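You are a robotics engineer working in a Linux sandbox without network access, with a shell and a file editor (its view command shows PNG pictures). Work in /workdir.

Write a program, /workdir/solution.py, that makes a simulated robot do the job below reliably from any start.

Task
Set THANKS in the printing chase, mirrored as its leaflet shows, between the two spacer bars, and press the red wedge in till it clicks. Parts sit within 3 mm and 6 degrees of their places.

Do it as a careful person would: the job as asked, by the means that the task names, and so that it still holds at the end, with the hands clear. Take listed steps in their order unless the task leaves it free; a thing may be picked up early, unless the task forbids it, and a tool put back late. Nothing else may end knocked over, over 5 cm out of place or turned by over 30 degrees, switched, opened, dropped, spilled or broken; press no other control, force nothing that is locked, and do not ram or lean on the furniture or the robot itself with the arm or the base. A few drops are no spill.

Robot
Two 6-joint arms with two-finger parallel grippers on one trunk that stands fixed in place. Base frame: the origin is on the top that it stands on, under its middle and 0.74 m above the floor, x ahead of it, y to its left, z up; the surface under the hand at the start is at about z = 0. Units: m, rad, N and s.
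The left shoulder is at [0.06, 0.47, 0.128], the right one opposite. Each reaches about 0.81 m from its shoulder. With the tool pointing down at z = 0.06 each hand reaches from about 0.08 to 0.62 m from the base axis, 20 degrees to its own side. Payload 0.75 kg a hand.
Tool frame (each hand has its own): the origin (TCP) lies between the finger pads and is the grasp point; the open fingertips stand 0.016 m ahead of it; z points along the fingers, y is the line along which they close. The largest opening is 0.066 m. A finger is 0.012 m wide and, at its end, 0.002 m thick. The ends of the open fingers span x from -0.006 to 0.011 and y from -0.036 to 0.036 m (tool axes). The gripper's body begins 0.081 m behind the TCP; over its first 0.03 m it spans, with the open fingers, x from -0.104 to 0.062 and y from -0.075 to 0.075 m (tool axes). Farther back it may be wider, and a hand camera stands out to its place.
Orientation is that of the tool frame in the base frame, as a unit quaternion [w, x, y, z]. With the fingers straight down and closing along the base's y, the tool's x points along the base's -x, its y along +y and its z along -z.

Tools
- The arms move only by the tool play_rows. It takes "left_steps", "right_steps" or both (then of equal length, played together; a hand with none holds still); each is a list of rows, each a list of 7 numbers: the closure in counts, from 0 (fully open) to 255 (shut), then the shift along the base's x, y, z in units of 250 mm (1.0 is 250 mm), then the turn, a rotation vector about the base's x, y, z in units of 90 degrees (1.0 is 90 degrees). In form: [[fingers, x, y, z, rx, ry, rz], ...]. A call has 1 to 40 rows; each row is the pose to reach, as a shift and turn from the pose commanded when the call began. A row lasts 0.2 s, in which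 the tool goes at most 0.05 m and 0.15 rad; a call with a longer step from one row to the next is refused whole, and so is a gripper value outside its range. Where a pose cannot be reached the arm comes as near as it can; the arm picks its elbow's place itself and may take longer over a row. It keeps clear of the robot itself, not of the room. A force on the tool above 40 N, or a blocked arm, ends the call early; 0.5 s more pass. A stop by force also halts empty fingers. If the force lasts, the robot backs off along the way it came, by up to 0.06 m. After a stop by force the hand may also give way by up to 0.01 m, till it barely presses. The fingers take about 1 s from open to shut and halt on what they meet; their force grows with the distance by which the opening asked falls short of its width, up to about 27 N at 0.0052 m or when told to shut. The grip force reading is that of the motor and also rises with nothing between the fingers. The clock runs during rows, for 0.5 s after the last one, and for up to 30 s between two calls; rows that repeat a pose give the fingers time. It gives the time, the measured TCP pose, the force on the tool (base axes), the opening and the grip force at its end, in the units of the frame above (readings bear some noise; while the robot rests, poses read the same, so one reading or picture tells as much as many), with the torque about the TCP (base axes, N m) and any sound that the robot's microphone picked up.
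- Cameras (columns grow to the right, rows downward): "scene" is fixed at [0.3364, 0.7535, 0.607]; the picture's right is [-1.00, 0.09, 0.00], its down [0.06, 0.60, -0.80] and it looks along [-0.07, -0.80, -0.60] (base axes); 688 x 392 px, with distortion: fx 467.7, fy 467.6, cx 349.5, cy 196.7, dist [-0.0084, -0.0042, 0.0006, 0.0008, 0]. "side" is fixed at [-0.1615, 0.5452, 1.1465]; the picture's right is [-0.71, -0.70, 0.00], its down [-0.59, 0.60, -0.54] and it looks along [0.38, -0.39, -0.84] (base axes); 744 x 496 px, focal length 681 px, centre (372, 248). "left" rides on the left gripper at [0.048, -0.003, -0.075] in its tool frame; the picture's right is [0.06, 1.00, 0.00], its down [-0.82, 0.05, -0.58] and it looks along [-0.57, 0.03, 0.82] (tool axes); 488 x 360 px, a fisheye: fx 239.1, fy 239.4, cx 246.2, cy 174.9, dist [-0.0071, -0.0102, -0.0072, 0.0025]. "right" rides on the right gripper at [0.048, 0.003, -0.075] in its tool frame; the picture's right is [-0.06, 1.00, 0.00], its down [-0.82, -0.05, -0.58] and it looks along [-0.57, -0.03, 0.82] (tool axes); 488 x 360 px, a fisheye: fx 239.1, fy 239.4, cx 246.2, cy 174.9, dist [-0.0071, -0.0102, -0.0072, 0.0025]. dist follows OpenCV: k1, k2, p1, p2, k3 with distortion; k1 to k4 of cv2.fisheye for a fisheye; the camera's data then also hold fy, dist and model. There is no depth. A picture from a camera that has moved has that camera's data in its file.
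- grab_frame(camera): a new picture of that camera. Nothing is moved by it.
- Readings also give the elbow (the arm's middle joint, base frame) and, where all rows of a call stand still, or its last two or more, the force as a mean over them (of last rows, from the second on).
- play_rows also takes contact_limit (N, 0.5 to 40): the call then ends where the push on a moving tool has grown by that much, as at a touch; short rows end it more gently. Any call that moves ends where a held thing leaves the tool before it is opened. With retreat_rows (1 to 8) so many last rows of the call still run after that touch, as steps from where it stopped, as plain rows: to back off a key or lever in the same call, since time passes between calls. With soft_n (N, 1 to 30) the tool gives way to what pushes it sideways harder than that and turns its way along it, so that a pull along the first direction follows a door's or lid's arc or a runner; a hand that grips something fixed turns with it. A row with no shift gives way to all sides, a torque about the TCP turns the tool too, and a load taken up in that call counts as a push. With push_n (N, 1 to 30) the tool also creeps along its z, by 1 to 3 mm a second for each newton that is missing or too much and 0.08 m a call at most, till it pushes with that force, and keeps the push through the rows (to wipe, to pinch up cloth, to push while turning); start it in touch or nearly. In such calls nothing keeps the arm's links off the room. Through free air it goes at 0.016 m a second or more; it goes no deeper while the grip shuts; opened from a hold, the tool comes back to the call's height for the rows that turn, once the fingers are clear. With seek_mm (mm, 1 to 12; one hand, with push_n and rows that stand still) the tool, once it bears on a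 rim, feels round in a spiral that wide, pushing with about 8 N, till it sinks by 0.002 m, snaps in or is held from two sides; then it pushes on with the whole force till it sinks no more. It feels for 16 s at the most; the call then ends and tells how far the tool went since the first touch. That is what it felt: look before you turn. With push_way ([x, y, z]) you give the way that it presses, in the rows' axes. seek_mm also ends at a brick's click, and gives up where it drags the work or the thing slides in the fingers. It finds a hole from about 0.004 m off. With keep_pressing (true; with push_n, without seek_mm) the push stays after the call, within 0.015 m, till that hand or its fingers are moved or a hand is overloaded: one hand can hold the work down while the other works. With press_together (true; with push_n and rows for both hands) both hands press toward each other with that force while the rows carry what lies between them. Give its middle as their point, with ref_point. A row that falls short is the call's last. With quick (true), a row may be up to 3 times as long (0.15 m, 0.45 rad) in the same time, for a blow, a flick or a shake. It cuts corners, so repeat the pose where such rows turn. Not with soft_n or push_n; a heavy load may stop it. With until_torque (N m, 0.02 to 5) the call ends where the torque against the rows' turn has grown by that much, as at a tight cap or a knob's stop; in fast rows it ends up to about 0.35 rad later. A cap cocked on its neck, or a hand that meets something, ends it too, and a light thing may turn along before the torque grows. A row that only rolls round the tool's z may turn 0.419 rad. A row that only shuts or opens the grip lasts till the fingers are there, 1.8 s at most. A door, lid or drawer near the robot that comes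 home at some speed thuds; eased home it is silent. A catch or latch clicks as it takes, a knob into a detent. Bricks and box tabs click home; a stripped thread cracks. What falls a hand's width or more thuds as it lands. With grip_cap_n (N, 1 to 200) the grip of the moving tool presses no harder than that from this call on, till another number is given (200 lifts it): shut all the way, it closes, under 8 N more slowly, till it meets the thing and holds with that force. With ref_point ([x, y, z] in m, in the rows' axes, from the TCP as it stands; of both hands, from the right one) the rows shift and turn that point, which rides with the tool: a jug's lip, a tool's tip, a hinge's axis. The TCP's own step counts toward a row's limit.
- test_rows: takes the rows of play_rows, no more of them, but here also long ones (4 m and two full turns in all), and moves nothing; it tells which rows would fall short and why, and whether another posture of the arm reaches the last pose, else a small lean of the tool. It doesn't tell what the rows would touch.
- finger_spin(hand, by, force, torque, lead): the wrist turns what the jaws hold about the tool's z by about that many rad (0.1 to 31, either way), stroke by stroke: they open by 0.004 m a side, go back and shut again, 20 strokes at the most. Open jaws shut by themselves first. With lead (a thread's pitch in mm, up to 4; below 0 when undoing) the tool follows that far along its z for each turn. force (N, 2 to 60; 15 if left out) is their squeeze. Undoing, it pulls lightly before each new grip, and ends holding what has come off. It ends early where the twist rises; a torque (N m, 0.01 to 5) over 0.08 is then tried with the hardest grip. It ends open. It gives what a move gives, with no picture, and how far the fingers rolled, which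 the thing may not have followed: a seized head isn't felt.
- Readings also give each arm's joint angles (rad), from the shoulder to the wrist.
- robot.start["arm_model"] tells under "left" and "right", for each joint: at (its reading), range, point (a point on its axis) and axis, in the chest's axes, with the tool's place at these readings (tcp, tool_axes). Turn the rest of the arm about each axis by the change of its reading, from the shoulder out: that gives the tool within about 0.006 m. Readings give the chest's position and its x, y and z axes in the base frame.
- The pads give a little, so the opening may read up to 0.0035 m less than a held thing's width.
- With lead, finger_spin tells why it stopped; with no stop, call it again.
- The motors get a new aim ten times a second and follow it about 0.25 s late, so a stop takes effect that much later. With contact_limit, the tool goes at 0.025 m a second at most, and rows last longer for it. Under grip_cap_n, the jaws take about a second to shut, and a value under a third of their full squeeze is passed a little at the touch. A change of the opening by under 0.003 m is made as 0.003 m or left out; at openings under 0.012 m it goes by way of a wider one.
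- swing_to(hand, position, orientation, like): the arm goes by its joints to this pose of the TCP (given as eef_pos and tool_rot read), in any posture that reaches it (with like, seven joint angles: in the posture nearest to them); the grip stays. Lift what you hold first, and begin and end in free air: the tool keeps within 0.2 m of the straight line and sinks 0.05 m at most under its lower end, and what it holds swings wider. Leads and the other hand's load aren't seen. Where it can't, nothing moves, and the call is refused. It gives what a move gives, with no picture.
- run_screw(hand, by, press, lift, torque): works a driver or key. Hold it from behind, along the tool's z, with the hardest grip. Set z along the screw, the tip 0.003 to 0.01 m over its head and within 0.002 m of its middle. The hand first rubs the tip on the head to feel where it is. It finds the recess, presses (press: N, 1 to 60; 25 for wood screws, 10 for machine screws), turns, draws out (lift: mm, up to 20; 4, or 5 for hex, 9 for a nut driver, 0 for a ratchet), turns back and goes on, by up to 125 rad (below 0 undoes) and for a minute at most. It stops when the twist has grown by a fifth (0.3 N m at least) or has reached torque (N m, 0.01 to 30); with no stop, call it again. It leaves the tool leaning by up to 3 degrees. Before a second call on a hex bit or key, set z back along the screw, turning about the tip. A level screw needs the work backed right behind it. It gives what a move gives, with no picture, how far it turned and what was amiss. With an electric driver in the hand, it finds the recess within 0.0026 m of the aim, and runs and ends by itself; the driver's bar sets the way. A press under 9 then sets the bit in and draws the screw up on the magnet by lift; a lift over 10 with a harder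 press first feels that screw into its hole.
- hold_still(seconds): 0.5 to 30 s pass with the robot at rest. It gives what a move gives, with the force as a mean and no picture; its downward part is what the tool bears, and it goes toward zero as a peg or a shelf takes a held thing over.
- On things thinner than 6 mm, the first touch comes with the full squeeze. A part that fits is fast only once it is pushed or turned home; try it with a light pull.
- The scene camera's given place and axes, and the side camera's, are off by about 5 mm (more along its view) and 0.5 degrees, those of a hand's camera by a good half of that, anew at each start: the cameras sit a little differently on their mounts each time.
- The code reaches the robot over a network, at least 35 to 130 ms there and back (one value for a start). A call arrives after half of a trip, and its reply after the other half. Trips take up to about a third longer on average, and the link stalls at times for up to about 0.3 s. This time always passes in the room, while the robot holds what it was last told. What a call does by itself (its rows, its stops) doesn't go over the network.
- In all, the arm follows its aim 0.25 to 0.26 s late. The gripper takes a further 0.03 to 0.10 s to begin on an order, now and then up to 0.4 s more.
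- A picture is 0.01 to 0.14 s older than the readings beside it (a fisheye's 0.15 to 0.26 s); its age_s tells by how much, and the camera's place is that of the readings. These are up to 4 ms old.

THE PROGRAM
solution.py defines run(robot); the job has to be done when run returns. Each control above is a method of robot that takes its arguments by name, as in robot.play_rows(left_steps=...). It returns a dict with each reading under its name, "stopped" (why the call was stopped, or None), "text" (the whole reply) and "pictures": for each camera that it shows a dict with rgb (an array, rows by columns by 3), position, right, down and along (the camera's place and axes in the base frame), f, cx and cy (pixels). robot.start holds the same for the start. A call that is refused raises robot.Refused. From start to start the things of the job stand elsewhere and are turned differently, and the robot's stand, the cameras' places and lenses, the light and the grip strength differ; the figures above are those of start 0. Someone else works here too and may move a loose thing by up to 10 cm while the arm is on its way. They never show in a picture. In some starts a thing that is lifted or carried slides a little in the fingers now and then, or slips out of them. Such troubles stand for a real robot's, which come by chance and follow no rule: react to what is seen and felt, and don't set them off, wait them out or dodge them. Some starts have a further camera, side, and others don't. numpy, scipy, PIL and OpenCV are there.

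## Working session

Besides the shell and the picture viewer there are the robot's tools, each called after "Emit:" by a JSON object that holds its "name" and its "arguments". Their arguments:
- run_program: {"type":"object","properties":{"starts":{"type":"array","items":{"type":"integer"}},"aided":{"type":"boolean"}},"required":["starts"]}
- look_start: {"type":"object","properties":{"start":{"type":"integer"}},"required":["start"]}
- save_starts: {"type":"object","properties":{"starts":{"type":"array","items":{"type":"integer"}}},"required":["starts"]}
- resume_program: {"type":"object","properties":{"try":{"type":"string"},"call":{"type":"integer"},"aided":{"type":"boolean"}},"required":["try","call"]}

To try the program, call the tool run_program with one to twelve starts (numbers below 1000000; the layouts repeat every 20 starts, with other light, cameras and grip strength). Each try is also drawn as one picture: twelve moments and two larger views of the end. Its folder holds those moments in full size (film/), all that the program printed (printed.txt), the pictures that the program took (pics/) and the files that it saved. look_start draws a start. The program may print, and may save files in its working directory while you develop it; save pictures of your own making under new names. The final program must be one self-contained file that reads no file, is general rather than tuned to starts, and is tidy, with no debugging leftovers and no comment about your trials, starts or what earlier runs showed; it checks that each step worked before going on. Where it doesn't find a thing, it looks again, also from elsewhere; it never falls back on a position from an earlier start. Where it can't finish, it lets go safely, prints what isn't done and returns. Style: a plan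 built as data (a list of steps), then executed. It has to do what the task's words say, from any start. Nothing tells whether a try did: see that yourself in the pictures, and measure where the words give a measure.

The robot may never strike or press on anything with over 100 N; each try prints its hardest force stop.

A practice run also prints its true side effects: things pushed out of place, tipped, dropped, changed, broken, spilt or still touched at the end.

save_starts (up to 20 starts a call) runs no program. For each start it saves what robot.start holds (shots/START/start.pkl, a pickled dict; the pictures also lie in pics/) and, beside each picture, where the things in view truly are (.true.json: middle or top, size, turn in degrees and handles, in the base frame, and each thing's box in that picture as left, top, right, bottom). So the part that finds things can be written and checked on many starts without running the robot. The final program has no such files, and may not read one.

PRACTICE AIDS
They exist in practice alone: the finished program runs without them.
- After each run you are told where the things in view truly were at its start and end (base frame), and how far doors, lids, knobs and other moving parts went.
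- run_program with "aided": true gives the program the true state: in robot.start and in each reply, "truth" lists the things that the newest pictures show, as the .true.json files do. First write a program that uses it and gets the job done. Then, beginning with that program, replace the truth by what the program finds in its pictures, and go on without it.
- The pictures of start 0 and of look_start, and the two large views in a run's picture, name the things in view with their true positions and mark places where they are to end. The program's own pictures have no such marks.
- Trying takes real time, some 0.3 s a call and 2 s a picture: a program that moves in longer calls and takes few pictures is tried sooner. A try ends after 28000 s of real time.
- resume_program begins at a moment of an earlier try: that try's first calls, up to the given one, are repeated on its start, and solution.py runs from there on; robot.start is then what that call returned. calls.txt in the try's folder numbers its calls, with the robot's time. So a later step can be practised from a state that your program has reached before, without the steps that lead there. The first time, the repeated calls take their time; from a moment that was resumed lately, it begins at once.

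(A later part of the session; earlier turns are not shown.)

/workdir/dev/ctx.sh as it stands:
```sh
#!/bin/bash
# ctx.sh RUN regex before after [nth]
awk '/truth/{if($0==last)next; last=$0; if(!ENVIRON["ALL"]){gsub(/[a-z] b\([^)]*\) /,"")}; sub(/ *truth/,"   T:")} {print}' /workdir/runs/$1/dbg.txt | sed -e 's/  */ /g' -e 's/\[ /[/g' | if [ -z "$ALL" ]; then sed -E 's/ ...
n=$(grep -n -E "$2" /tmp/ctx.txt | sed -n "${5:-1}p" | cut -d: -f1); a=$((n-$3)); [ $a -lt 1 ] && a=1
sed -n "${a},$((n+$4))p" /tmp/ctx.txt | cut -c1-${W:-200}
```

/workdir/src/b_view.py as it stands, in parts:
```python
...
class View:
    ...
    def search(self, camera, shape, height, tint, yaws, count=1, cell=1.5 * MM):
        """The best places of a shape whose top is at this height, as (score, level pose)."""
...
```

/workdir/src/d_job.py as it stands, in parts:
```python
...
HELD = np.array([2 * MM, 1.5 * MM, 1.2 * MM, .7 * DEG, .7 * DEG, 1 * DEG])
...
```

View /workdir/tmp/a.png

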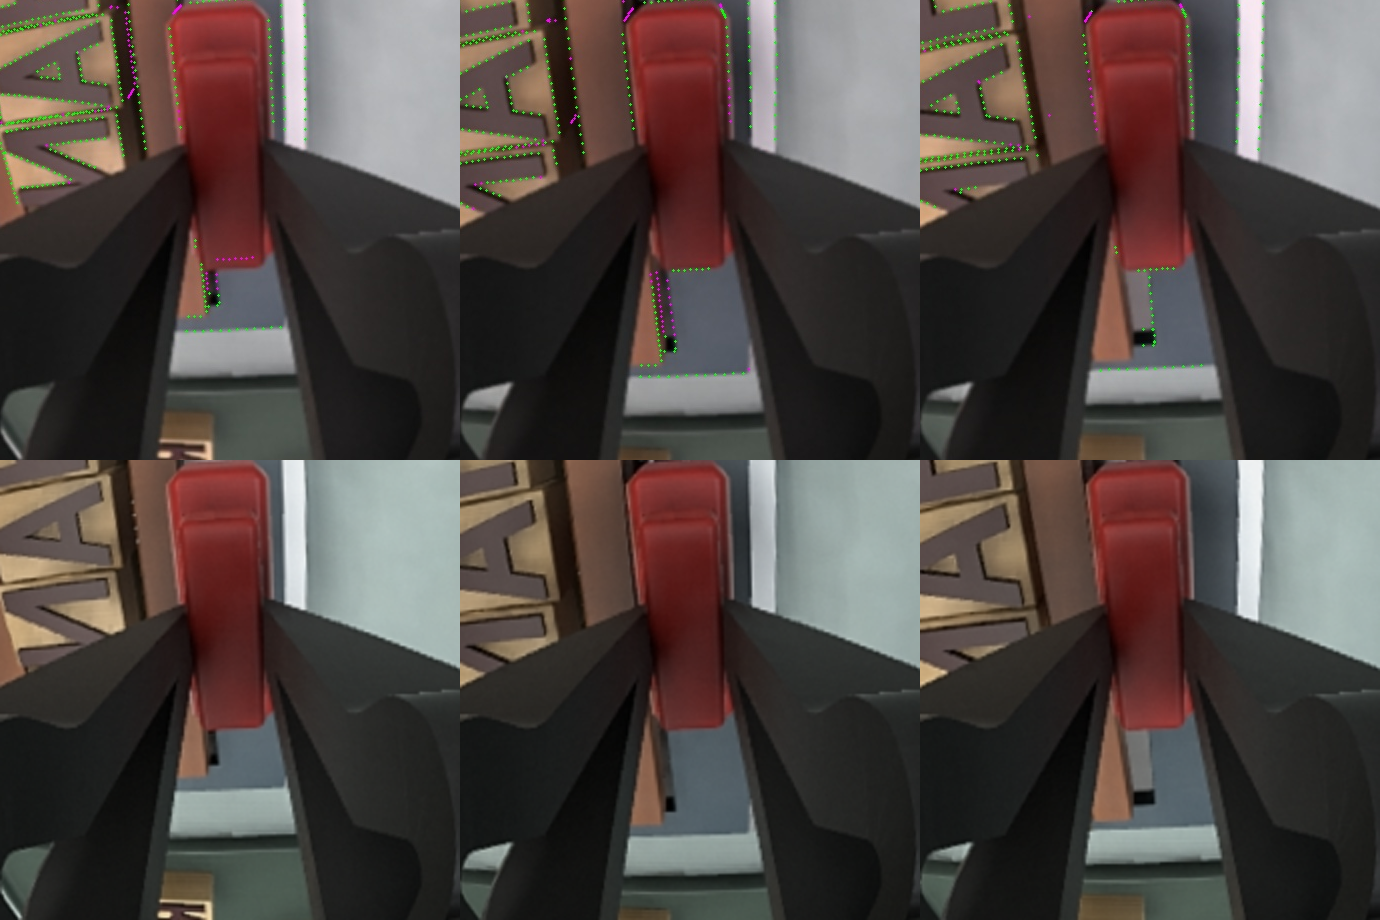

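```bash
cd /workdir; cat > dev/slides.py <<'E'
import sys,re,glob,numpy as np
for run in sys.argv[1:]:
  for f in sorted(glob.glob(f'/workdir/runs/{run}*/dbg.txt')):
    seq=[];out=[]
    def flush():
        if seq:
            t=[s[3]-s[5] for s in seq]; dz=[s[2][2] for s in seq]
            if max(np.abs(t))>=3 or max(dz)-min(dz)>=4 or abs(dz[0])>=4: out.append(f"  {seq[0][1]} c{seq[0][0]}: "+' '.join(f"{s[3]}/{s[5]}:{s[2][2]}" for s in seq[:9]))
        seq.clear()
    for l in open(f):
        m=re.search(r'c(\d+) mv.* t([\d.]+)\) err.*HELD (\S+) d \[(.*)\] tilt (\S+) est (\d+)',l)
        if m: seq.append((int(m[1]),m[3],[int(v) for v in m[4].split()],int(m[5]),int(m[6]),round(float(m[2]))))
        if l.startswith('> release') or 'SETBACK' in l: flush()
        if 'SETBACK' in l and 'slip' in l: out.append(l.strip())
    print(f.split('/')[-2]); print('\n'.join(out))
E
python dev/slides.py 019; NOT=' T:' dev/ctx.sh 019_start5 'slipped' 9 28 | sed -E 's/ err \[([^]]*)\] \[[^]]*\]/ e[\1]/' | cut -c1-230
```

```text
019_start0
  wedge c341: 1/0:2 0/1:1 1/0:2 1/0:2 1/0:3 4/3:-1 4/3:-1 3/3:-1 4/3:-1
  wedge c357: 7/4:0 8/4:-1 8/4:-1 7/3:-1 7/3:1 7/3:1 7/4:1 7/3:1 7/3:1
019_start1
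  bar c279: 0/0:0 5/0:-2 5/0:-2 1/1:0 5/2:4 8/2:5
  bar c287: 7/1:4 6/0:4 6/0:4 7/0:6 7/1:6 7/2:6 7/1:5 9/2:7 9/2:7
  bar c303: 9/2:7 9/2:7 9/3:8 9/2:6 9/3:7 8/3:7 8/3:7 8/4:7 9/4:7
  bar c321: 9/3:0 9/3:1 9/3:0 2/15:-1 2/15:-1 2/15:0
  wedge c413: 4/5:-3 26/25:-5 26/25:0
019_start2
  wedge c434: 3/3:1 3/3:1 2/2:1 2/2:1 2/2:3 2/2:0 2/2:0 2/2:0 2/2:-1
019_start4
  A c171: 0/14:0 13/2:-1 6/15:-7 6/15:-1 6/15:-2
019_start5
!! SETBACK bar slipped out of the right hand
  bar c76: 0/0:0 4/1:-2 4/0:-3 2/2:2 2/2:2 2/2:1 1/2:1 1/2:2 1/3:1
019_start6
  bar c59: 0/0:0 1/0:1 0/0:-1 1/0:1 1/1:1 1/0:1 1/1:2 1/0:3 1/1:4
  K c115: 0/1:0 0/0:0 14/2:1 15/2:0
  wedge c405: 0/0:1 1/0:1 1/0:1 4/5:4 4/5:4 3/4:1 3/4:0 3/4:1 4/4:0
019_start7
  K c121: 0/1:0 0/0:0 21/1:2 27/1:2
  wedge c426: 0/0:2 1/0:1 1/0:1 1/0:1 1/0:2 2/3:0 2/3:0 2/3:0 2/3:0
019_start9
  bar c381: 0/0:1 0/0:0 4/1:-2 1/2:0 2/2:0 1/2:0 1/2:0 1/2:0 1/2:0
 c57 v19 bar 1.00/144 (365.7 -191.0 3.5 y2.1 t0.2)
 c58 mv r 4 (333.5 -191.0 29.4 y-177.8 t0.2) e[0.22 1.21 0.56] F [0.7 0.8 2.8] w 26.0 
 c59 mv r 1 (332.3 -191.7 29.4 y-177.8 t0.2) e[-1. 0.5 0.55] F [4.7 6.1 -1.1] w 26.0 
 c60 mv r 1 (332.4 -192.5 28.3 y-177.8 t0.2) e[-0.89 -0.32 -0.57] F [-2.1 -0.8 1.8] w 26.0 
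 c61 mv r 1 (331.7 -193.8 27.2 y-177.8 t0.5) e[-1.57 -1.63 -1.69] F [-4.7 -4.2 0.2] w 26.0 
 c62 still 255 {} w 12.8 (332.8 -192.9 27.2 y-177.7 t0.3) [0. 0.3 2.4]
 c63 mv r 6 (331.9 -194.0 68.4 y-177.8 t0.6) e[-0.85 -1.06 -1.57] F [-0.9 -0.1 -4.1] w 12.8 HELD bar d [-2 0 0] tilt 0 est 0
> insert ('bar', 'right')
 !! c64 play_rows stopped in row 8 (right hand): the held thing left the tool; the commanded pose is now the measured one {'stopped in row 8 (right hand)': 'the held thing left the tool; the commanded
!! SETBACK bar slipped out of the right hand
 c64 mv r 12 (332.9 -149.9 69.4 y-154.9 t0.2) e[2.89 -41.04 -0.4 ] F [2.6 2.5 0.8] w 0.0 
>> step 4 set_part ('bar',) call 64
> locate bar
> pick ('bar', '(367.7 -235.8 2.4 y2.2 t0.0)', 'right', '(-32.4 0.0 25.5 y180.0 t0.0)', 0.026, 0.2)
 c66 still 0 {} w 65.6 (332.9 -150.1 69.2 y-154.8 t0.1) [1.3 2.7 0.7]
 c67 mv r 7 (333.8 -236.6 67.4 y-177.7 t0.2) e[-1.51 0.41 -0.41] F [5.3 5. -0.8] w 65.6 
 c68 v20 bar 1.00/144 (367.1 -236.6 3.2 y2.1 t0.1)
 c69 still 155 {} w 25.6 (334.0 -236.7 67.4 y-177.9 t0.3) [4. 4.7 -1.5]
 c70 mv r 3 (334.3 -237.7 42.2 y-178.2 t0.6) e[-0.37 0.06 -1.38] F [0.8 1.6 3. ] w 25.6 
 c71 v21 bar 1.00/144 (367.3 -237.0 3.1 y2.1 t0.1)
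 c72 mv r 3 (335.8 -238.9 28.2 y-178.0 t0.3) e[0.94 -0.64 -0.37] F [1.1 0.4 2.9] w 25.6 
 c73 mv r 1 (335.3 -239.1 28.2 y-178.0 t0.2) e[0.43 -0.85 -0.37] F [5.7 3.5 -2. ] w 25.6 
 c74 mv r 1 (335.0 -239.1 28.0 y-178.0 t0.2) e[0.13 -0.85 -0.57] F [4. 3.2 -2.9] w 25.6 
 c75 still 255 {} w 12.8 (334.8 -239.0 28.1 y-178.0 t0.2) [5.4 3.6 1. ]
 c76 mv r 6 (333.1 -240.9 69.4 y-178.3 t0.2) e[-1.68 -1.93 -1.71] F [0.7 -0.9 -4.4] w 12.8 HELD bar d [-3 0 0] tilt 0 est 0
> insert ('bar', 'right')
 c77 mv r 12 (329.3 -132.9 69.5 y-134.2 t0.7) e[-0.67 -0.78 -1.67] F [-3.8 -5.7 -0.9] w 12.8 HELD bar d [-2 0 -2] tilt 4 est 0
 c78 mv r 16 (377.9 -23.5 71.8 y-90.3 t0.2) e[0.51 -0.2 0.79] F [-7.4 -10.9 -1.1] w 12.8 HELD bar d [-1 1 -3] tilt 4 est 0
 c79 v22 bar 0.98/125 (-32.1 -0.2 27.5 y179.9 t1.6) =(36.7 -0.8 44.5 y89.7 t1.8)
 c79 v22 chase 0.92/236 [343.18 9.08 0.09] | bar 0.98/125 (-32.1 -0.2 27.5 y179.9 t1.6) =(36.8 -0.6 43.4 y89.6 t1.7)
 c80 mv r 5 (375.1 -21.1 50.1 y-89.8 t1.5) e[-1.19 2.65 -0.55] F [9. 11. -1.6] w 12.8 HELD bar d [-3 1 2] tilt 2 est 0
 c81 mv r 1 (374.4 -21.7 50.0 y-89.6 t1.6) e[-1.89 2.02 -0.59] F [7.9 10.9 -0.3] w 12.8 HELD bar d [-3 1 2] tilt 2 est 0
 c82 mv r 1 (374.9 -22.0 50.2 y-89.7 t1.8) e[-1.39 1.73 -0.38] F [7. 10.6 -1.3] w 12.8 HELD bar d [-3 1 1] tilt 2 est 0
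 c83 v23 bar 0.98/125 (-32.1 -0.3 27.5 y180.0 t2.2) =(33.3 1.4 23.9 y90.2 t0.5)
 c83 v23 chase 0.82/294 [343.28 9.07 0.08] | bar 0.98/125 (-32.1 -0.3 27.5 y180.0 t2.2) =(33.1 1.5 23.7 y90.3 t0.5)
 c84 mv r 1 (376.4 -22.9 49.3 y-90.1 t2.3) e[-0. 1.14 0.09] F [8. 12. -1.4] w 12.8 HELD bar d [-3 1 1] tilt 1 est 0
 c85 mv r 1 (376.2 -23.9 49.5 y-90.2 t2.3) e[-0.19 0.13 0.29] F [7.9 10.7 -1.3] w 12.8 HELD bar d [-3 1 2] tilt 1 est 0
 c86 mv r 4 (376.8 -23.9 43.9 y-90.2 t2.6) e[0.4 0.18 3.7 ] F [-0.1 1.1 2.7] w 12.8 HELD bar d [-3 1 1] tilt 1 est 0
```

```bash
cd /workdir; ls; ls src dev runs | head -100; wc -l src/*.py; cat dev/build.sh
```

```text
__pycache__
dev
pics
runs
shots
solution.py
src
src_v1
start0
tmp
dev:
build.sh
ctx.sh
e2.py
e3.py
e4.py
e5.py
e6.py
e7.py
e8.py
explib.py
kin.py
off.py
refit.py
resume.py
show.sh
slides.py
tail.sh
vis.py

runs:
002_start8
003_start0
004_start10
004_start5
005_start10
006_start10
007_start10
007_start8
008_start19
009_start19
010_start19
011_start19
012_start19
013_start19
014_start19
015_start0
015_start1
015_start19
015_start3
016_start19
016_start3
017_start19
018_start19
018_start8
019_start0
019_start1
019_start2
019_start4
019_start5
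019_start6
019_start7
019_start9

src:
a_geom.py
b_view.py
c_arm.py
d_job.py
z_debug.py
  251 src/a_geom.py
  348 src/b_view.py
  191 src/c_arm.py
  411 src/d_job.py
  103 src/z_debug.py
 1304 total
#!/bin/bash
cd /workdir
if [ "$1" = final ]; then cat src/a_geom.py src/b_view.py src/c_arm.py src/d_job.py > solution.py; else cat src/a_geom.py src/b_view.py src/c_arm.py src/d_job.py src/z_debug.py > solution.py; fi
python -m py_compile solution.py && wc -l solution.py
```

```bash
cd /workdir; cat src/a_geom.py
```

```text
"""Set THANKS, mirrored, in the printing chase between two bars and lock it with the wedge.

The hand cameras track edge models of the chase and the parts.  Every picture also
refines a model of each arm's own errors, so the arms are steered in true coordinates.
"""
import collections
import functools
import itertools

import cv2
import numpy as np
from scipy.spatial.transform import Rotation

MM = 1e-3
DEG = np.pi / 180
inv = np.linalg.inv
norm = np.linalg.norm


# ---------------------------------------------------------------- geometry

def rot(vector):
    return cv2.Rodrigues(np.asarray(vector, float))[0]


def rotvec(matrix):
    return Rotation.from_matrix(matrix[:3, :3]).as_rotvec()


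def pose(place=(0, 0, 0), turn=np.eye(3)):
    G = np.eye(4)
    G[:3, :3], G[:3, 3] = turn, place
    return G


def flat(x=0., y=0., z=0., yaw=0.):
    return pose((x, y, z), rot((0, 0, yaw)))


def yaw_of(G):
    return np.arctan2(G[1, 0], G[0, 0])


def wrap(angle):
    return (angle + np.pi) % (2 * np.pi) - np.pi


def apply(G, points):
    return np.asarray(points) @ G[:3, :3].T + G[:3, 3]


def nudged(G, step):
    """G shifted by step[:3] and turned about its own origin by step[3:], in outer axes."""
    return pose(G[:3, 3] + step[:3], rot(step[3:]) @ G[:3, :3])


def gap(A, B):
    """The step that takes pose B to pose A."""
    return np.r_[A[:3, 3] - B[:3, 3], rotvec(A[:3, :3] @ B[:3, :3].T)]


def twists(point, axes=np.eye(3)):
    """Columns: the motions of shifting along the axes and of turning about them at point."""
    return np.block([[axes, np.cross(point, axes.T).T], [np.zeros((3, 3)), axes]])


# ---------------------------------------------------------------- shapes (sizes in mm)

COLOURS = {  # (upper faces, side faces)
    'bed': ((205, 205, 205), (110, 110, 110)),
    'frame': ((85, 98, 112), (25, 28, 32)),
    'wood': ((215, 175, 120), (110, 80, 40)),
    'bar': ((175, 110, 75), (80, 40, 20)),
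    'wedge': ((150, 35, 35), (150, 35, 35)),
}
TABLE_COLOUR, INK_COLOUR = (160, 165, 165), (85, 65, 75)
CUBE = np.array([(x, y, z) for x in (-1, 1) for y in (-1, 1) for z in (-1, 1)])
FLOOR = 3 * MM  # loose parts stand between the table's top and a tray's floor
STROKE, CAP, BLOCK_TOP, GLYPH_TOP = 5.8, 17.2, 21., 23.


def line(x0, y0, x1, y1):
    return np.linspace((x0, y0), (x1, y1), int(np.hypot(x1 - x0, y1 - y0) / 2) + 2)


def arc(x, y, radius, start, end):
    a = np.linspace(start, end, int(abs(end - start) / 15)) * DEG
    return np.c_[x + radius * np.cos(a), y + radius * np.sin(a)]


GLYPHS = {  # block width and the strokes' middle lines, as they show on the block
    'T': (24.8, [line(-10.2, 14.3, 10.2, 14.3), line(0, 14, 0, -18)]),
    'H': (31.2, [line(-10.8, -18, -10.8, 18), line(10.8, -18, 10.8, 18), line(-10, 0, 10, 0)]),
    'A': (27.9, [line(0, 19, 9.9, -19), line(0, 19, -9.9, -19), line(-6, -6.5, 6, -6.5)]),
    'N': (29.8, [line(-10, -18, -10, 18), line(10, -18, 10, 18), line(-11.2, -19, 11.2, 19)]),
    'K': (32.3, [line(11.4, -18, 11.4, 18), line(-13.3, 20, 10, -2.2), line(-12.8, -20, 2.7, 2.5)]),
    'S': (23.7, [arc(0, 7.2, 7.05, 155, -92), arc(0, -7.2, 7.05, -25, -272)]),
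    'R': (26.3, [line(8.3, -18, 8.3, 18), line(8, 14.3, -1, 14.3), arc(-.7, 6.7, 7.6, 88, 272),
                 line(8, -.9, -1, -.9), line(-8.9, -19, -.5, -2)]),
    'E': (22.0, [line(6.1, -18, 6.1, 18), line(6, 14.3, -9, 14.3), line(6, -14.3, -9, -14.3),
                 line(6, 0, -5.8, 0)]),
}


class Shape:
    """Boxes (x0, x1, y0, y1, z0, z1, colour), raised strokes, and points along their edges."""

    def __init__(self, boxes, strokes=(), spacing=2.5, radius=0.):
        ends = np.array([box[:6] for box in boxes], float).reshape(-1, 3, 2) * MM
        self.middles, self.halves = ends.mean(2), (ends[..., 1] - ends[..., 0]) / 2
        self.colours = np.array([COLOURS[box[6]] for box in boxes], float)
        self.low, self.high = ends[..., 0].min(0), ends[..., 1].max(0)
        self.corners = (self.low + self.high) / 2 + (self.high - self.low) / 2 * CUBE
        self.radius = radius * MM
        points, ways, outs = [], [], []
        for middle, half in zip(self.middles, self.halves):
            for axis in range(3):
                n = int(2 * half[axis] / MM / spacing + .3)
                for side in ((1, 1), (1, -1), (-1, 1), (-1, -1)):
                    way, out = np.eye(3)[axis], np.roll((0, *side), axis)
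                    along = ((np.arange(n) + .5) / n * 2 - 1) * (half[axis] - self.radius)
                    points.append(middle + out * half + along[:, None] * way)
                    ways.append(np.tile(way, (n, 1)))
                    outs.append(np.tile(out, (n, 1)))
        on_boxes = sum(map(len, points))
        self.ink = np.zeros((500, 500), np.uint8)  # ten pixels to the millimetre
        sides = []
        for path in strokes:
            way = np.gradient(path, axis=0)
            out = (way / norm(way, axis=1)[:, None])[:, ::-1] * (1, -1)
            pair = [(path + s * out * STROKE / 2, s * out) for s in (1, -1)]
            outline = np.vstack([pair[0][0], pair[1][0][::-1]])
            cv2.fillPoly(self.ink, [np.round(outline * 10 + 250).astype(np.int32)], 1)
            sides += [(edge[1:-1], out[1:-1]) for edge, out in pair]
        self.ink[np.abs(np.arange(500) - 250) > CAP * 10] = 0
        for edge, out in sides:
            keep = ~self.inked(edge + .5 * out) & ~self.inked(edge + 1.5 * out) & self.inked(edge - out)
            edge, out, zero = edge[keep], out[keep], np.zeros(keep.sum())
            points.append(np.c_[edge, zero + GLYPH_TOP] * MM)
            ways.append(np.c_[-out[:, 1], out[:, 0], zero])
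            outs.append(np.c_[out, zero])
        self.points, self.ways, self.outs = np.vstack(points), np.vstack(ways), np.vstack(outs)
        self.raised = np.arange(len(self.points)) >= on_boxes

    def outline(self, eye):
        """The edge points as they show from eye: on sharp boxes, and with the edges rounded."""
        facing = self.outs * (eye - self.points)
        sharp = self.points.copy()
        sharp[self.raised & (facing.sum(1) > 0), 2] = BLOCK_TOP * MM
        grazed = self.outs * (np.abs(facing).sum(1, keepdims=True) - np.abs(facing))
        grazed /= norm(grazed, axis=1, keepdims=True) + 1e-12
        return sharp, sharp + self.radius * (grazed - self.outs) * ~self.raised[:, None]

    def inked(self, xy):
        at = np.clip(np.round(xy * 10 + 250).astype(int), 0, 499)
        return self.ink[at[..., 1], at[..., 0]] > 0


BED, RIM = 12., 20.                                   # heights of the chase's bed and frame
FAR, NEAR, NOTCH, SIDE = 45.4, -32.2, -44.5, 86.2     # its inner walls
CHASE = Shape([(-66.3, 66.3, -107.5, 107.5, 0, BED, 'bed'),
               (FAR, 59.1, -100, 100, BED, RIM, 'frame'),
               (-58.4, FAR, SIDE, 100, BED, RIM, 'frame'),
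               (-58.4, FAR, -100, -SIDE, BED, RIM, 'frame'),
               (-58.4, NEAR, 30.8, SIDE, BED, RIM, 'frame'),
               (-58.4, NEAR, -SIDE, -30.8, BED, RIM, 'frame'),
               (-58.4, NOTCH, -30.8, 30.8, BED, RIM, 'frame')], spacing=3.5)
BAR = Shape([(-84.5, 84.5, -7, 7, 0, 16, 'bar')], radius=1)
WEDGE = Shape([(-30, 30, -10, 10, 0, 22, 'wedge'), (-22, 22, -7, 7, 18, 34, 'wedge')], spacing=2, radius=2.5)
LETTERS = {name: Shape([(-width / 2, width / 2, -20, 20, 0, BLOCK_TOP, 'wood')], strokes, 2, 1.3)
           for name, (width, strokes) in GLYPHS.items()}

# A finger in the tool's axes, y counted outward from its pad: two edges, and its outline.
FINGER_EDGES = np.array([[(-2.2, .35, 13.4), (-10.56, 2.63, -10)],
                         [(15.95, 17.73, -20), (9.21, 2.8, 14)]]) * MM
FINGER_OUTLINE = np.array([(-60, 7, -70), (-26, 6.5, -52), (-1.2, 0, 17), (8.8, 0, 17), (8.8, 2, 17),
                           (20, 26, -38), (25, 32, -40), (25, 90, -40), (0, 90, -75)]) * MM


def cast(bodies, origin, rays):
    """Depth and expected colour of what each ray meets among bodies, given as (shape, pose)."""
    depth, colour = np.full(len(rays), 9.), np.full((len(rays), 3), np.nan)
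    for shape, G in bodies:
        to = apply(G, (shape.low + shape.high) / 2) - origin
        near = np.nonzero(to @ to - (rays @ to) ** 2 < (norm(shape.high - shape.low) * .55) ** 2)[0]
        local = rays[near] @ G[:3, :3]
        local[np.abs(local) < 1e-9] = 1e-9
        start, up = (origin - G[:3, 3]) @ G[:3, :3], np.abs(G[2, :3]).argmax()
        for middle, half, (top, side) in zip(shape.middles, shape.halves, shape.colours):
            mid, span = (middle - start) / local, half / np.abs(local)
            t = (mid - span).max(1)
            hit = (t < (mid + span).min(1)) & (t > 0) & (t < depth[near])
            depth[near[hit]] = t[hit]
            colour[near[hit]] = np.where(((mid - span)[hit].argmax(1) == up)[:, None], top, side)
    return depth, colour


class Chain:
    """An arm's six joints, as its readings describe it."""
    JOINTS = [0, 1, 3, 4, 5, 6]

    def __init__(self, start, hand):
        model, chest = start['arm_model'][hand], np.array(start['chest position'])
        axes = np.array(start['chest axes']).T
        self.zero = np.array(model['at'])[self.JOINTS]
        self.range = np.array(model['range'])[self.JOINTS]
        self.points = np.array(model['point'])[self.JOINTS] @ axes.T + chest
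        self.axes = np.array(model['axis'])[self.JOINTS] @ axes.T
        self.axes /= norm(self.axes, axis=1)[:, None]
        self.home = pose(axes @ model['tcp'] + chest, rot(rotvec(axes @ np.array(model['tool_axes']).T)))

    def forward(self, q):
        """The tool's pose, and each joint's place and axis."""
        G, points, axes = np.eye(4), [], []
        for point, axis, angle in zip(self.points, self.axes, q - self.zero):
            points.append(apply(G, point))
            axes.append(G[:3, :3] @ axis)
            R = rot(axis * angle)
            G = G @ pose(point - R @ point, R)
        return G @ self.home, np.array(points), np.array(axes)

    def solve(self, goal, q):
        """Joint angles near q that put the tool at goal, or None."""
        for _ in range(40):
            G, points, axes = self.forward(q)
            error = gap(goal, G)
            if np.abs(error).max() < 1e-6:
                return q
            J = np.vstack([np.cross(axes, G[:3, 3] - points).T, axes.T])
            step = np.linalg.solve(J.T @ J + 1e-7 * np.eye(6), J.T @ error)
            q = q + step * min(1, .3 / np.abs(step).max())
        return None

    def load(self, q):
        """The torque of the arm's own weight on each joint."""
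        G, points, axes = self.forward(q)
        masses = (((points[1] + points[2]) / 2, .8, 1), ((points[2] + points[4]) / 2, .7, 3),
                  (points[4] + .08 * G[:3, 2], .9, 5))
        return sum(9.81 * kg * (np.cross(at - points, (0, 0, -1)) * axes).sum(1) * (np.arange(6) <= last)
                   for at, kg, last in masses)


def read_pose(reading, hand):
    w, x, y, z = reading[hand + '_tool_rot']
    return pose(reading[hand + '_eef_pos'], Rotation.from_quat((x, y, z, w)).as_matrix())


def camera_pose(picture):
    return pose(picture['position'], rot(rotvec(np.array([picture['right'], picture['down'], picture['along']]).T)))
```

```bash
cd /workdir; cat src/b_view.py
```

```text
# ---------------------------------------------------------------- pictures

class View:
    """One fisheye picture of a hand's camera, with the arm's joints and opening at the time."""

    def __init__(self, picture, hand, q, width, mount):
        self.hand, self.q, self.width = hand, q, width
        self.focus, self.centre = np.array([picture['f'], picture['fy']]), np.array([picture['cx'], picture['cy']])
        self.bend = np.r_[picture['dist'][::-1], 1]
        image = cv2.GaussianBlur(picture['rgb'].astype(np.float32), (0, 0), .6)
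        hidden = np.ones(image.shape[:2], np.uint8)
        cv2.circle(hidden[1:-1, 1:-1], tuple(int(c) for c in self.centre), 252, 0, -1)
        ends = zip(FINGER_OUTLINE, np.roll(FINGER_OUTLINE, -1, 0))
        outline = np.vstack([np.linspace(a, b, 8) for a, b in ends]) + (0, width / 2, 0)
        for side in (1, -1):
            cv2.fillPoly(hidden, [np.round(self.project(mount, outline * (1, side, 1))).astype(np.int32)], 1)
        self.hidden = cv2.dilate(hidden, np.ones((5, 5), np.uint8))
        seen = image[self.hidden == 0]
        seen = seen[(seen.max(1) > 40) & (seen.max(1) < 250)]
        cast_colour = np.median(seen / seen.mean(1, keepdims=True), 0)
        self.image = image / cast_colour

    def project(self, camera, points):
        v = (points - camera[:3, 3]) @ camera[:3, :3]
        radius = norm(v[..., :2], axis=-1, keepdims=True) + 1e-12
        angle = np.arctan2(radius, v[..., 2:])
        return self.centre + self.focus * v[..., :2] / radius * angle * np.polyval(self.bend, angle ** 2)

    def rays(self, camera, pixels):
        way = (pixels - self.centre) / self.focus
        angle = bent = norm(way, axis=-1, keepdims=True) + 1e-12
        for _ in range(6):
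            angle = bent / np.polyval(self.bend, angle ** 2)
        return np.concatenate([np.sin(angle) * way / bent, np.cos(angle)], -1) @ camera[:3, :3].T

    def sample(self, pixels):
        """Colours at these pixels (an array of rows, columns, 2) and whether they are hidden."""
        pixels = pixels.astype(np.float32)
        return (cv2.remap(self.image, pixels, None, cv2.INTER_LINEAR, borderMode=cv2.BORDER_REPLICATE),
                cv2.remap(self.hidden, pixels, None, cv2.INTER_NEAREST, borderValue=1) > 0)

    def normals(self, camera, points, ways):
        pixels = self.project(camera, points)
        along = self.project(camera, points + 1e-4 * ways) - pixels
        length = norm(along, axis=1, keepdims=True) + 1e-12
        return pixels, along[:, ::-1] * (1, -1) / length, length[:, 0]

    def edges(self, pixels, normals, change, reach, masked=True):
        """Search along each normal for the given change of colour: where it is, and a weight."""
        t = np.arange(-reach - 1., reach + 2.)
        lines = pixels[:, None] + t[:, None] * normals[:, None]
        beside = 1.2 * normals[:, None, ::-1] * (1, -1)
        colours, hidden = self.sample(lines)
        colours = (colours + self.sample(lines + beside)[0] + self.sample(lines - beside)[0]) / 3
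        slope = np.diff((colours * change[:, None]).sum(2) / norm(change, axis=1)[:, None])
        before, here, after = slope[:, :-2], slope[:, 1:-1], slope[:, 2:]
        peaks = (here >= before) & (here > after) & ~(masked & (hidden[:, 1:-2] | hidden[:, 2:-1]))
        t = t[1:-2] + .5
        merit = np.where(peaks, here, 0) * np.exp(-.5 * (t / (.8 * reach)) ** 2)
        at = np.arange(len(pixels)), merit.argmax(1)
        bend = np.minimum(before[at] - 2 * here[at] + after[at], -1e-6)
        shift = t[at[1]] + np.clip(.5 * (before[at] - after[at]) / bend, -.5, .5)
        weight = np.clip(here[at] / 12, 0, 1) * (here[at] > 3) * (merit[at] > 0)
        return pixels + shift[:, None] * normals, weight

    def match(self, camera, shape, G, bodies, reach):
        """The visible edge points of a shape at pose G: (points, found pixels, normals, weights)."""
        eye = camera[:3, 3]
        sharp, local = shape.outline(apply(inv(G), eye))
        points = apply(G, sharp)
        pixels, normals, length = self.normals(camera, points, shape.ways @ G[:3, :3].T)
        use = ~self.sample(pixels[None])[1][0] & (length > .03)
        local, points, pixels, normals, raised = (a[use] for a in (local, points, pixels, normals, shape.raised))
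        across = pixels[:, None] + np.array([-2.5, -.15, .15, 2.5])[:, None] * normals[:, None]
        depth, colour = cast(bodies, eye, self.rays(camera, across.reshape(-1, 2)))
        depth, colour = depth.reshape(-1, 4)[:, 1:3] - norm(points - eye, axis=1)[:, None], colour.reshape(-1, 4, 3)
        colour = np.where(np.isnan(colour), TABLE_COLOUR, colour)
        changes = np.diff(colour, axis=1)
        # Grey ground beside a coloured part may be lit or in shadow: only the hue is relied on there.
        coloured = colour[:, 1:3, 0] - colour[:, 1:3, 2] > 20
        changes -= changes.mean(2, keepdims=True) * (coloured[:, 0] != coloured[:, 1])[:, None, None]
        change = changes[:, 1]
        likeness = (changes * change[:, None]).sum(2)
        good = (np.abs(depth).min(1) < MM) & (norm(change, axis=1) > 40) & (likeness[:, 1] >= .99 * likeness.max(1))
        outward = self.project(camera, points + 1e-4 * shape.outs[use] @ G[:3, :3].T) - pixels
        ink_to_wood = np.sign((outward * normals).sum(1))[:, None] * np.subtract(COLOURS['wood'][0], INK_COLOUR)
        change = np.where(raised[:, None], ink_to_wood, change)
        good = np.where(raised, depth.min(1) > -MM, good)
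        if good.sum() < 8:
            return None
        found, weight = self.edges(self.project(camera, apply(G, local[good])), normals[good], change[good], reach)
        return local[good], found, normals[good], weight

    def match_fingers(self, mount, reach):
        """Like match, for the dark fingers before a lighter ground, in the tool's axes."""
        points = np.vstack([np.linspace(a, b, 20) for a, b in FINGER_EDGES]) + (0, self.width / 2, 0)
        ways = np.repeat(FINGER_EDGES[:, 1] - FINGER_EDGES[:, 0], 20, 0) * 30
        points, ways = np.vstack([points, points * (1, -1, 1)]), np.vstack([-ways, ways * (1, -1, 1)])
        pixels, normals, _ = self.normals(mount, points, ways)
        found, weight = self.edges(pixels, normals, np.ones((len(points), 3)), reach, masked=False)
        inside = self.sample((found - 3 * normals)[None])[0][0].mean(1)
        return points, found, normals, weight * (inside < np.percentile(inside, 25) * 2 + 15)

    def search(self, camera, shape, height, tint, yaws, count=1, cell=1.5 * MM):
        """The best places of a shape whose top is at this height, as (score, level pose)."""
        eye = camera[:3, 3]
        span = min(1.3 * (eye[2] - height), .24)
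        steps = np.arange(-span, span, cell)
        middle = eye[:2] + camera[:2, 2] * (eye[2] - height) * .5
        xy = np.stack(np.meshgrid(steps, steps, indexing='ij'), -1) + middle
        colours, hidden = self.sample(self.project(camera, np.dstack([xy, np.full(xy.shape[:2], height)])))
        plan = colours @ np.float32(tint)
        plan = np.where(hidden, 0, plan - np.median(plan[~hidden])).astype(np.float32)
        best, best_yaw = np.zeros(plan.shape), np.zeros(plan.shape)
        for yaw in yaws:
            stencil, area = stencil_of(shape, tint, yaw, cell)
            mean, square, product = (cv2.filter2D(a, -1, b, borderType=cv2.BORDER_CONSTANT)
                                     for a, b in ((plan, area), (plan * plan, area), (plan, stencil)))
            score = product / np.sqrt(np.maximum(square - mean * mean, 0) + 7 ** 2)
            best_yaw[score > best] = yaw
            best = np.maximum(best, score)
        hits = []
        for _ in range(count):
            at = np.unravel_index(best.argmax(), best.shape)
            G = flat(*xy[at], height - shape.high[2], best_yaw[at])
            hits.append((best[at], G))
            around = np.abs((xy - xy[at]) @ G[:2, :2]) < shape.high[:2] * 1.5 + 3 * MM
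            best[around.all(2)] = 0
        return hits

    def silhouette(self, camera, shape, G):
        mask = np.zeros_like(self.hidden)
        for middle, half in zip(shape.middles, shape.halves):
            pixels = np.round(self.project(camera, apply(G, middle + half * CUBE))).astype(np.int32)
            cv2.fillConvexPoly(mask, cv2.convexHull(pixels), 1)
        return mask & ~self.hidden & 1

    def patches(self, low, high, chroma):
        """Masks of the largest patches whose hue (0 red, 0.5 ochre) lies between low and high."""
        red, green, blue = self.image.transpose(2, 0, 1)
        hue = (green - blue) / np.maximum(red - blue, 1)
        mask = (red - blue > chroma) & (red - blue > .3 * red) & (hue > low) & (hue < high) & (self.hidden == 0)
        mask = cv2.morphologyEx(np.uint8(mask), cv2.MORPH_OPEN, np.ones((3, 3), np.uint8))
        _, labels, stats, _ = cv2.connectedComponentsWithStats(mask)
        return [np.uint8(labels == k + 1) for k in np.argsort(-stats[1:, 4])[:6] if stats[k + 1, 4] > 120]

    def cover(self, camera, shape, lie, patch):
        """The overlap and pose with which a shape, lying so on the table, best covers a patch."""
        def ground(mask):
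            ray = self.rays(camera, np.mean(np.nonzero(mask)[::-1], 1))
            return (camera[:3, 3] + ray * (height - camera[2, 3]) / min(ray[2], -.1))[:2]

        height, best = FLOOR + apply(lie, shape.corners)[:, 2].mean(), (0, None)
        middle = ground(patch)
        for yaw in np.arange(0, 360, 10) * DEG:
            place = middle
            for _ in range(2):
                G = flat(*place, FLOOR, yaw) @ lie
                mask = self.silhouette(camera, shape, G)
                if mask.any():
                    place = place + middle - ground(mask)
            best = max(best, ((mask & patch).sum() / (mask | patch).sum(), G), key=lambda hit: hit[0])
        return best


@functools.cache
def stencil_of(shape, tint, yaw, cell):
    """How a shape looks from above, scaled for a correlation, and the area that counts."""
    n = int((norm(shape.high[:2]) + 5 * MM) / cell)
    steps = np.arange(-n, n + 1) * cell
    xy = np.stack(np.meshgrid(steps, steps, indexing='ij'), -1) @ rot((0, 0, yaw))[:2, :2]
    rays = np.c_[xy.reshape(-1, 2), np.full(xy[..., 0].size, -5.)]
    colour = cast([(shape, pose())], np.array([0, 0, 5.]), rays / norm(rays, axis=1)[:, None])[1]
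    colour = np.where(np.isnan(colour), TABLE_COLOUR, colour).reshape(*xy.shape[:2], 3)
    colour[shape.inked(xy / MM)] = INK_COLOUR
    look = cv2.GaussianBlur(colour @ tint, (0, 0), .6)
    area = (np.abs(xy) < shape.high[:2] + 4 * MM).all(2) * 1.
    area /= area.sum()
    look -= (look * area).sum()
    return np.float32(look * area / np.sqrt((look * look * area).sum())), np.float32(area)


# ---------------------------------------------------------------- what is known of the world

class Part:
    """A thing, what it is on ('table', 'chase' or a hand; None if unknown) and its pose there."""

    def __init__(self, name, shape):
        self.name, self.shape, self.on, self.local = name, shape, None, pose()
        self.failures = collections.Counter()

    def lose(self, last_pose):
        self.on, self.local = None, last_pose


class World:
    """A Kalman filter over the arms' errors and the chase's place, and the parts' poses.

    Each arm has six joint offsets, six sags under load, six errors of its camera's mount
    and six small errors of the tool's pose that fade as the arm moves on.
    """
    FIRST = {'left': 0, 'right': 24}
    OFFSET, SAG, MOUNT, FADING = (np.arange(6) + 6 * k for k in range(4))
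    PLACE = np.arange(48, 51)
    FADING_SPREAD = np.repeat([.8 * MM, .25 * DEG], 3)
    ARM_SPREAD = np.r_[np.array([1.2, 1.8, 2, 2, 2.2, 3.5]) * DEG, 1e-4, .003, .004, .01, .01, 1e-4,
                       2.8 * MM, 1.6 * MM, 3.6 * MM, [.003] * 3, FADING_SPREAD]

    def __init__(self, start):
        self.chains = {hand: Chain(start, hand) for hand in self.FIRST}
        self.mounts, self.last_q = {}, {hand: np.zeros(6) for hand in self.FIRST}
        for hand in self.FIRST:
            self.mounts[hand] = inv(self.chains[hand].home) @ camera_pose(start['pictures'][hand])
        self.x = np.zeros(51)
        self.P = np.diag(np.r_[self.ARM_SPREAD, self.ARM_SPREAD, .3, .3, .5] ** 2)
        self.chase = Part('chase', CHASE)
        self.parts = ([Part(name, shape) for name, shape in LETTERS.items()]
                      + [Part('bar', BAR), Part('bar', BAR), Part('wedge', WEDGE)])

    def mount(self, hand, x=None):
        return nudged(self.mounts[hand], (self.x if x is None else x)[self.FIRST[hand] + self.MOUNT])

    def frame(self, on, q=None, x=None):
        """The true pose of the table, the chase or a hand at joints q, and its motion with the state."""
        x, J = self.x if x is None else x, np.zeros((6, len(self.x)))
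        if on == 'table':
            return pose(), J
        if on == 'chase':
            G = flat(*x[self.PLACE[:2]], 0, x[self.PLACE[2]])
            J[:, self.PLACE] = twists(G[:3, 3])[:, [0, 1, 5]]
            return G, J
        first, load = self.FIRST[on], self.chains[on].load(q)
        G, points, axes = self.chains[on].forward(q + x[first + self.OFFSET] + x[first + self.SAG] * load)
        J[:, first + self.OFFSET] = np.vstack([np.cross(points, axes).T, axes.T])
        J[:, first + self.SAG] = J[:, first + self.OFFSET] * load
        J[:, first + self.FADING] = twists(G[:3, 3])
        return nudged(G, x[first + self.FADING]), J

    def joints_for(self, hand, goal, q):
        """The joint readings at which the tool is truly at goal, or None."""
        first, chain = self.FIRST[hand], self.chains[hand]
        true = chain.solve(nudged(goal, -self.x[first + self.FADING]), q + self.x[first + self.OFFSET])
        if true is None:
            return None
        q = true - self.x[first + self.OFFSET]
        for _ in range(2):
            q = true - self.x[first + self.OFFSET] - self.x[first + self.SAG] * chain.load(q)
        return q

    def where(self, part, q=None):
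        return self.frame(part.on, q)[0] @ part.local

    def camera(self, view, x=None):
        G, J = self.frame(view.hand, view.q, x)
        C = G @ self.mount(view.hand, x)
        J[:, self.FIRST[view.hand] + self.MOUNT] = twists(C[:3, 3], G[:3, :3])
        return C, J

    def advance(self, view):
        """Let the fading errors and the chase's place grow less certain before a new picture."""
        keep = .97 * np.exp(-norm(view.q - self.last_q[view.hand]) / .8)
        self.last_q[view.hand] = view.q
        at = self.FIRST[view.hand] + self.FADING
        self.x[at] *= keep
        self.P[at] *= keep
        self.P[:, at] *= keep
        self.P[at, at] += (1 - keep ** 2) * self.FADING_SPREAD ** 2
        self.unsettle_chase(.2 * MM)

    def unsettle_chase(self, distance):
        self.P[self.PLACE, self.PLACE] += (distance * np.array([1, 1, 8])) ** 2

    def fit(self, view, spreads, reaches=(8, 5, 3, 3), seed=None, fingers=False):
        """Fit the state, and the parts given with their spreads, to a picture; nothing is kept yet.

        seed is a pose of the chase to start from, where the state's own would be too far off.
        """
        parts, n = list(spreads), len(self.x)
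        prior = np.zeros((n + 6 * len(parts),) * 2)
        prior[:n, :n] = inv(self.P)
        prior[n:, n:] = np.diag(np.concatenate([[]] + [spreads[part] for part in parts]) ** -2.)
        known = [p for p in self.parts + [self.chase] if p.on in ('table', 'chase', view.hand)]
        others = [p for p in known if p not in spreads]
        z, matches, errors, slack = np.zeros(len(prior)), {}, {}, {}

        def moved():
            return {p: p.local @ pose(own[:3], rot(own[3:])) for p, own in zip(parts, z[n:].reshape(-1, 6))}

        if seed is not None and self.chase in spreads:
            z[self.PLACE] = np.r_[seed[:2, 3], yaw_of(seed)] - self.x[self.PLACE]
            reaches = (0, *reaches)
        for reach in reaches:
            for step in range(3):
                x = self.x + z[:n]
                C, J_camera = self.camera(view, x)
                frames = {on: self.frame(on, view.q, x) for on in ('table', 'chase', view.hand)}
                poses = {p: frames[p.on][0] @ G for p, G in moved().items()}
                if step == 0 and reach == 0:
                    pixels, normals, _ = view.normals(C, apply(seed, CHASE.points), CHASE.ways @ seed[:3, :3].T)
                    matches = {self.chase: (CHASE.points, pixels, normals, np.full(len(pixels), .01))}
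                elif step == 0:
                    bodies = ([(p.shape, G) for p, G in poses.items()]
                              + [(p.shape, frames[p.on][0] @ p.local) for p in others])
                    matches = {p: view.match(C, p.shape, G, bodies, reach) for p, G in poses.items()}
                    matches[None] = view.match_fingers(self.mount(view.hand, x), reach) if fingers else None
                    matches = {p: found for p, found in matches.items() if found}
                H, b = prior.copy(), prior @ z
                for part, (local, found, normals, weight) in matches.items():
                    G, J_frame = frames[part.on if part else view.hand]
                    points = apply(poses.get(part, G), local)
                    pixels = view.project(C, points)
                    errors[part] = ((pixels - found) * normals).sum(1)
                    slope = np.array([((view.project(C, points + e) - pixels) * normals).sum(1)
                                      for e in 1e-6 * np.eye(3)]).T / 1e-6
                    slack[part] = np.maximum(1, .7 * MM * norm(slope, axis=1))
                    slope = np.c_[slope, np.cross(points, slope)]
                    motion = np.zeros((6, len(z)))
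                    motion[:, :n] = J_frame - J_camera
                    if part:
                        motion[:, n + 6 * parts.index(part) + np.arange(6)] = twists(poses[part][:3, 3], poses[part][:3, :3])
                    scale = max(.5, reach / 3 / (1 + step)) if reach else 1e3
                    slope_w = slope.T * (weight / (1 + (errors[part] / scale) ** 2))
                    H += motion.T @ (slope_w @ slope) @ motion
                    b += motion.T @ (slope_w @ errors[part])
                z -= np.linalg.solve(H, b)
        quality = {p: ((np.abs(errors[p]) < slack[p]) & (found[3] > 0)).mean() for p, found in matches.items()}
        return Fit(self.x + z[:n], inv(H)[:n, :n], moved(), quality, matches)

    def observe(self, view, spreads, **options):
        """Fit, and keep what the picture confirms; gives the parts confirmed."""
        spreads = dict(spreads)
        while True:
            fit = self.fit(view, spreads, **options)
            poor = [p for p in spreads if fit.quality.get(p, 1) < GOOD_FIT]
            if not poor:
                break
            del spreads[min(poor, key=fit.quality.get)]
        self.x, self.P = fit.x, fit.P
        for part, G in fit.poses.items():
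            part.local = G
        return [p for p in spreads if p in fit.quality]


GOOD_FIT = .6  # share of a part's edge points that must lie on edges in the picture
WIDE = (12, 8, 5, 3, 3)  # how far to search for edges in each round of a fit, in pixels
Fit = collections.namedtuple('Fit', 'x P poses quality matches')
```

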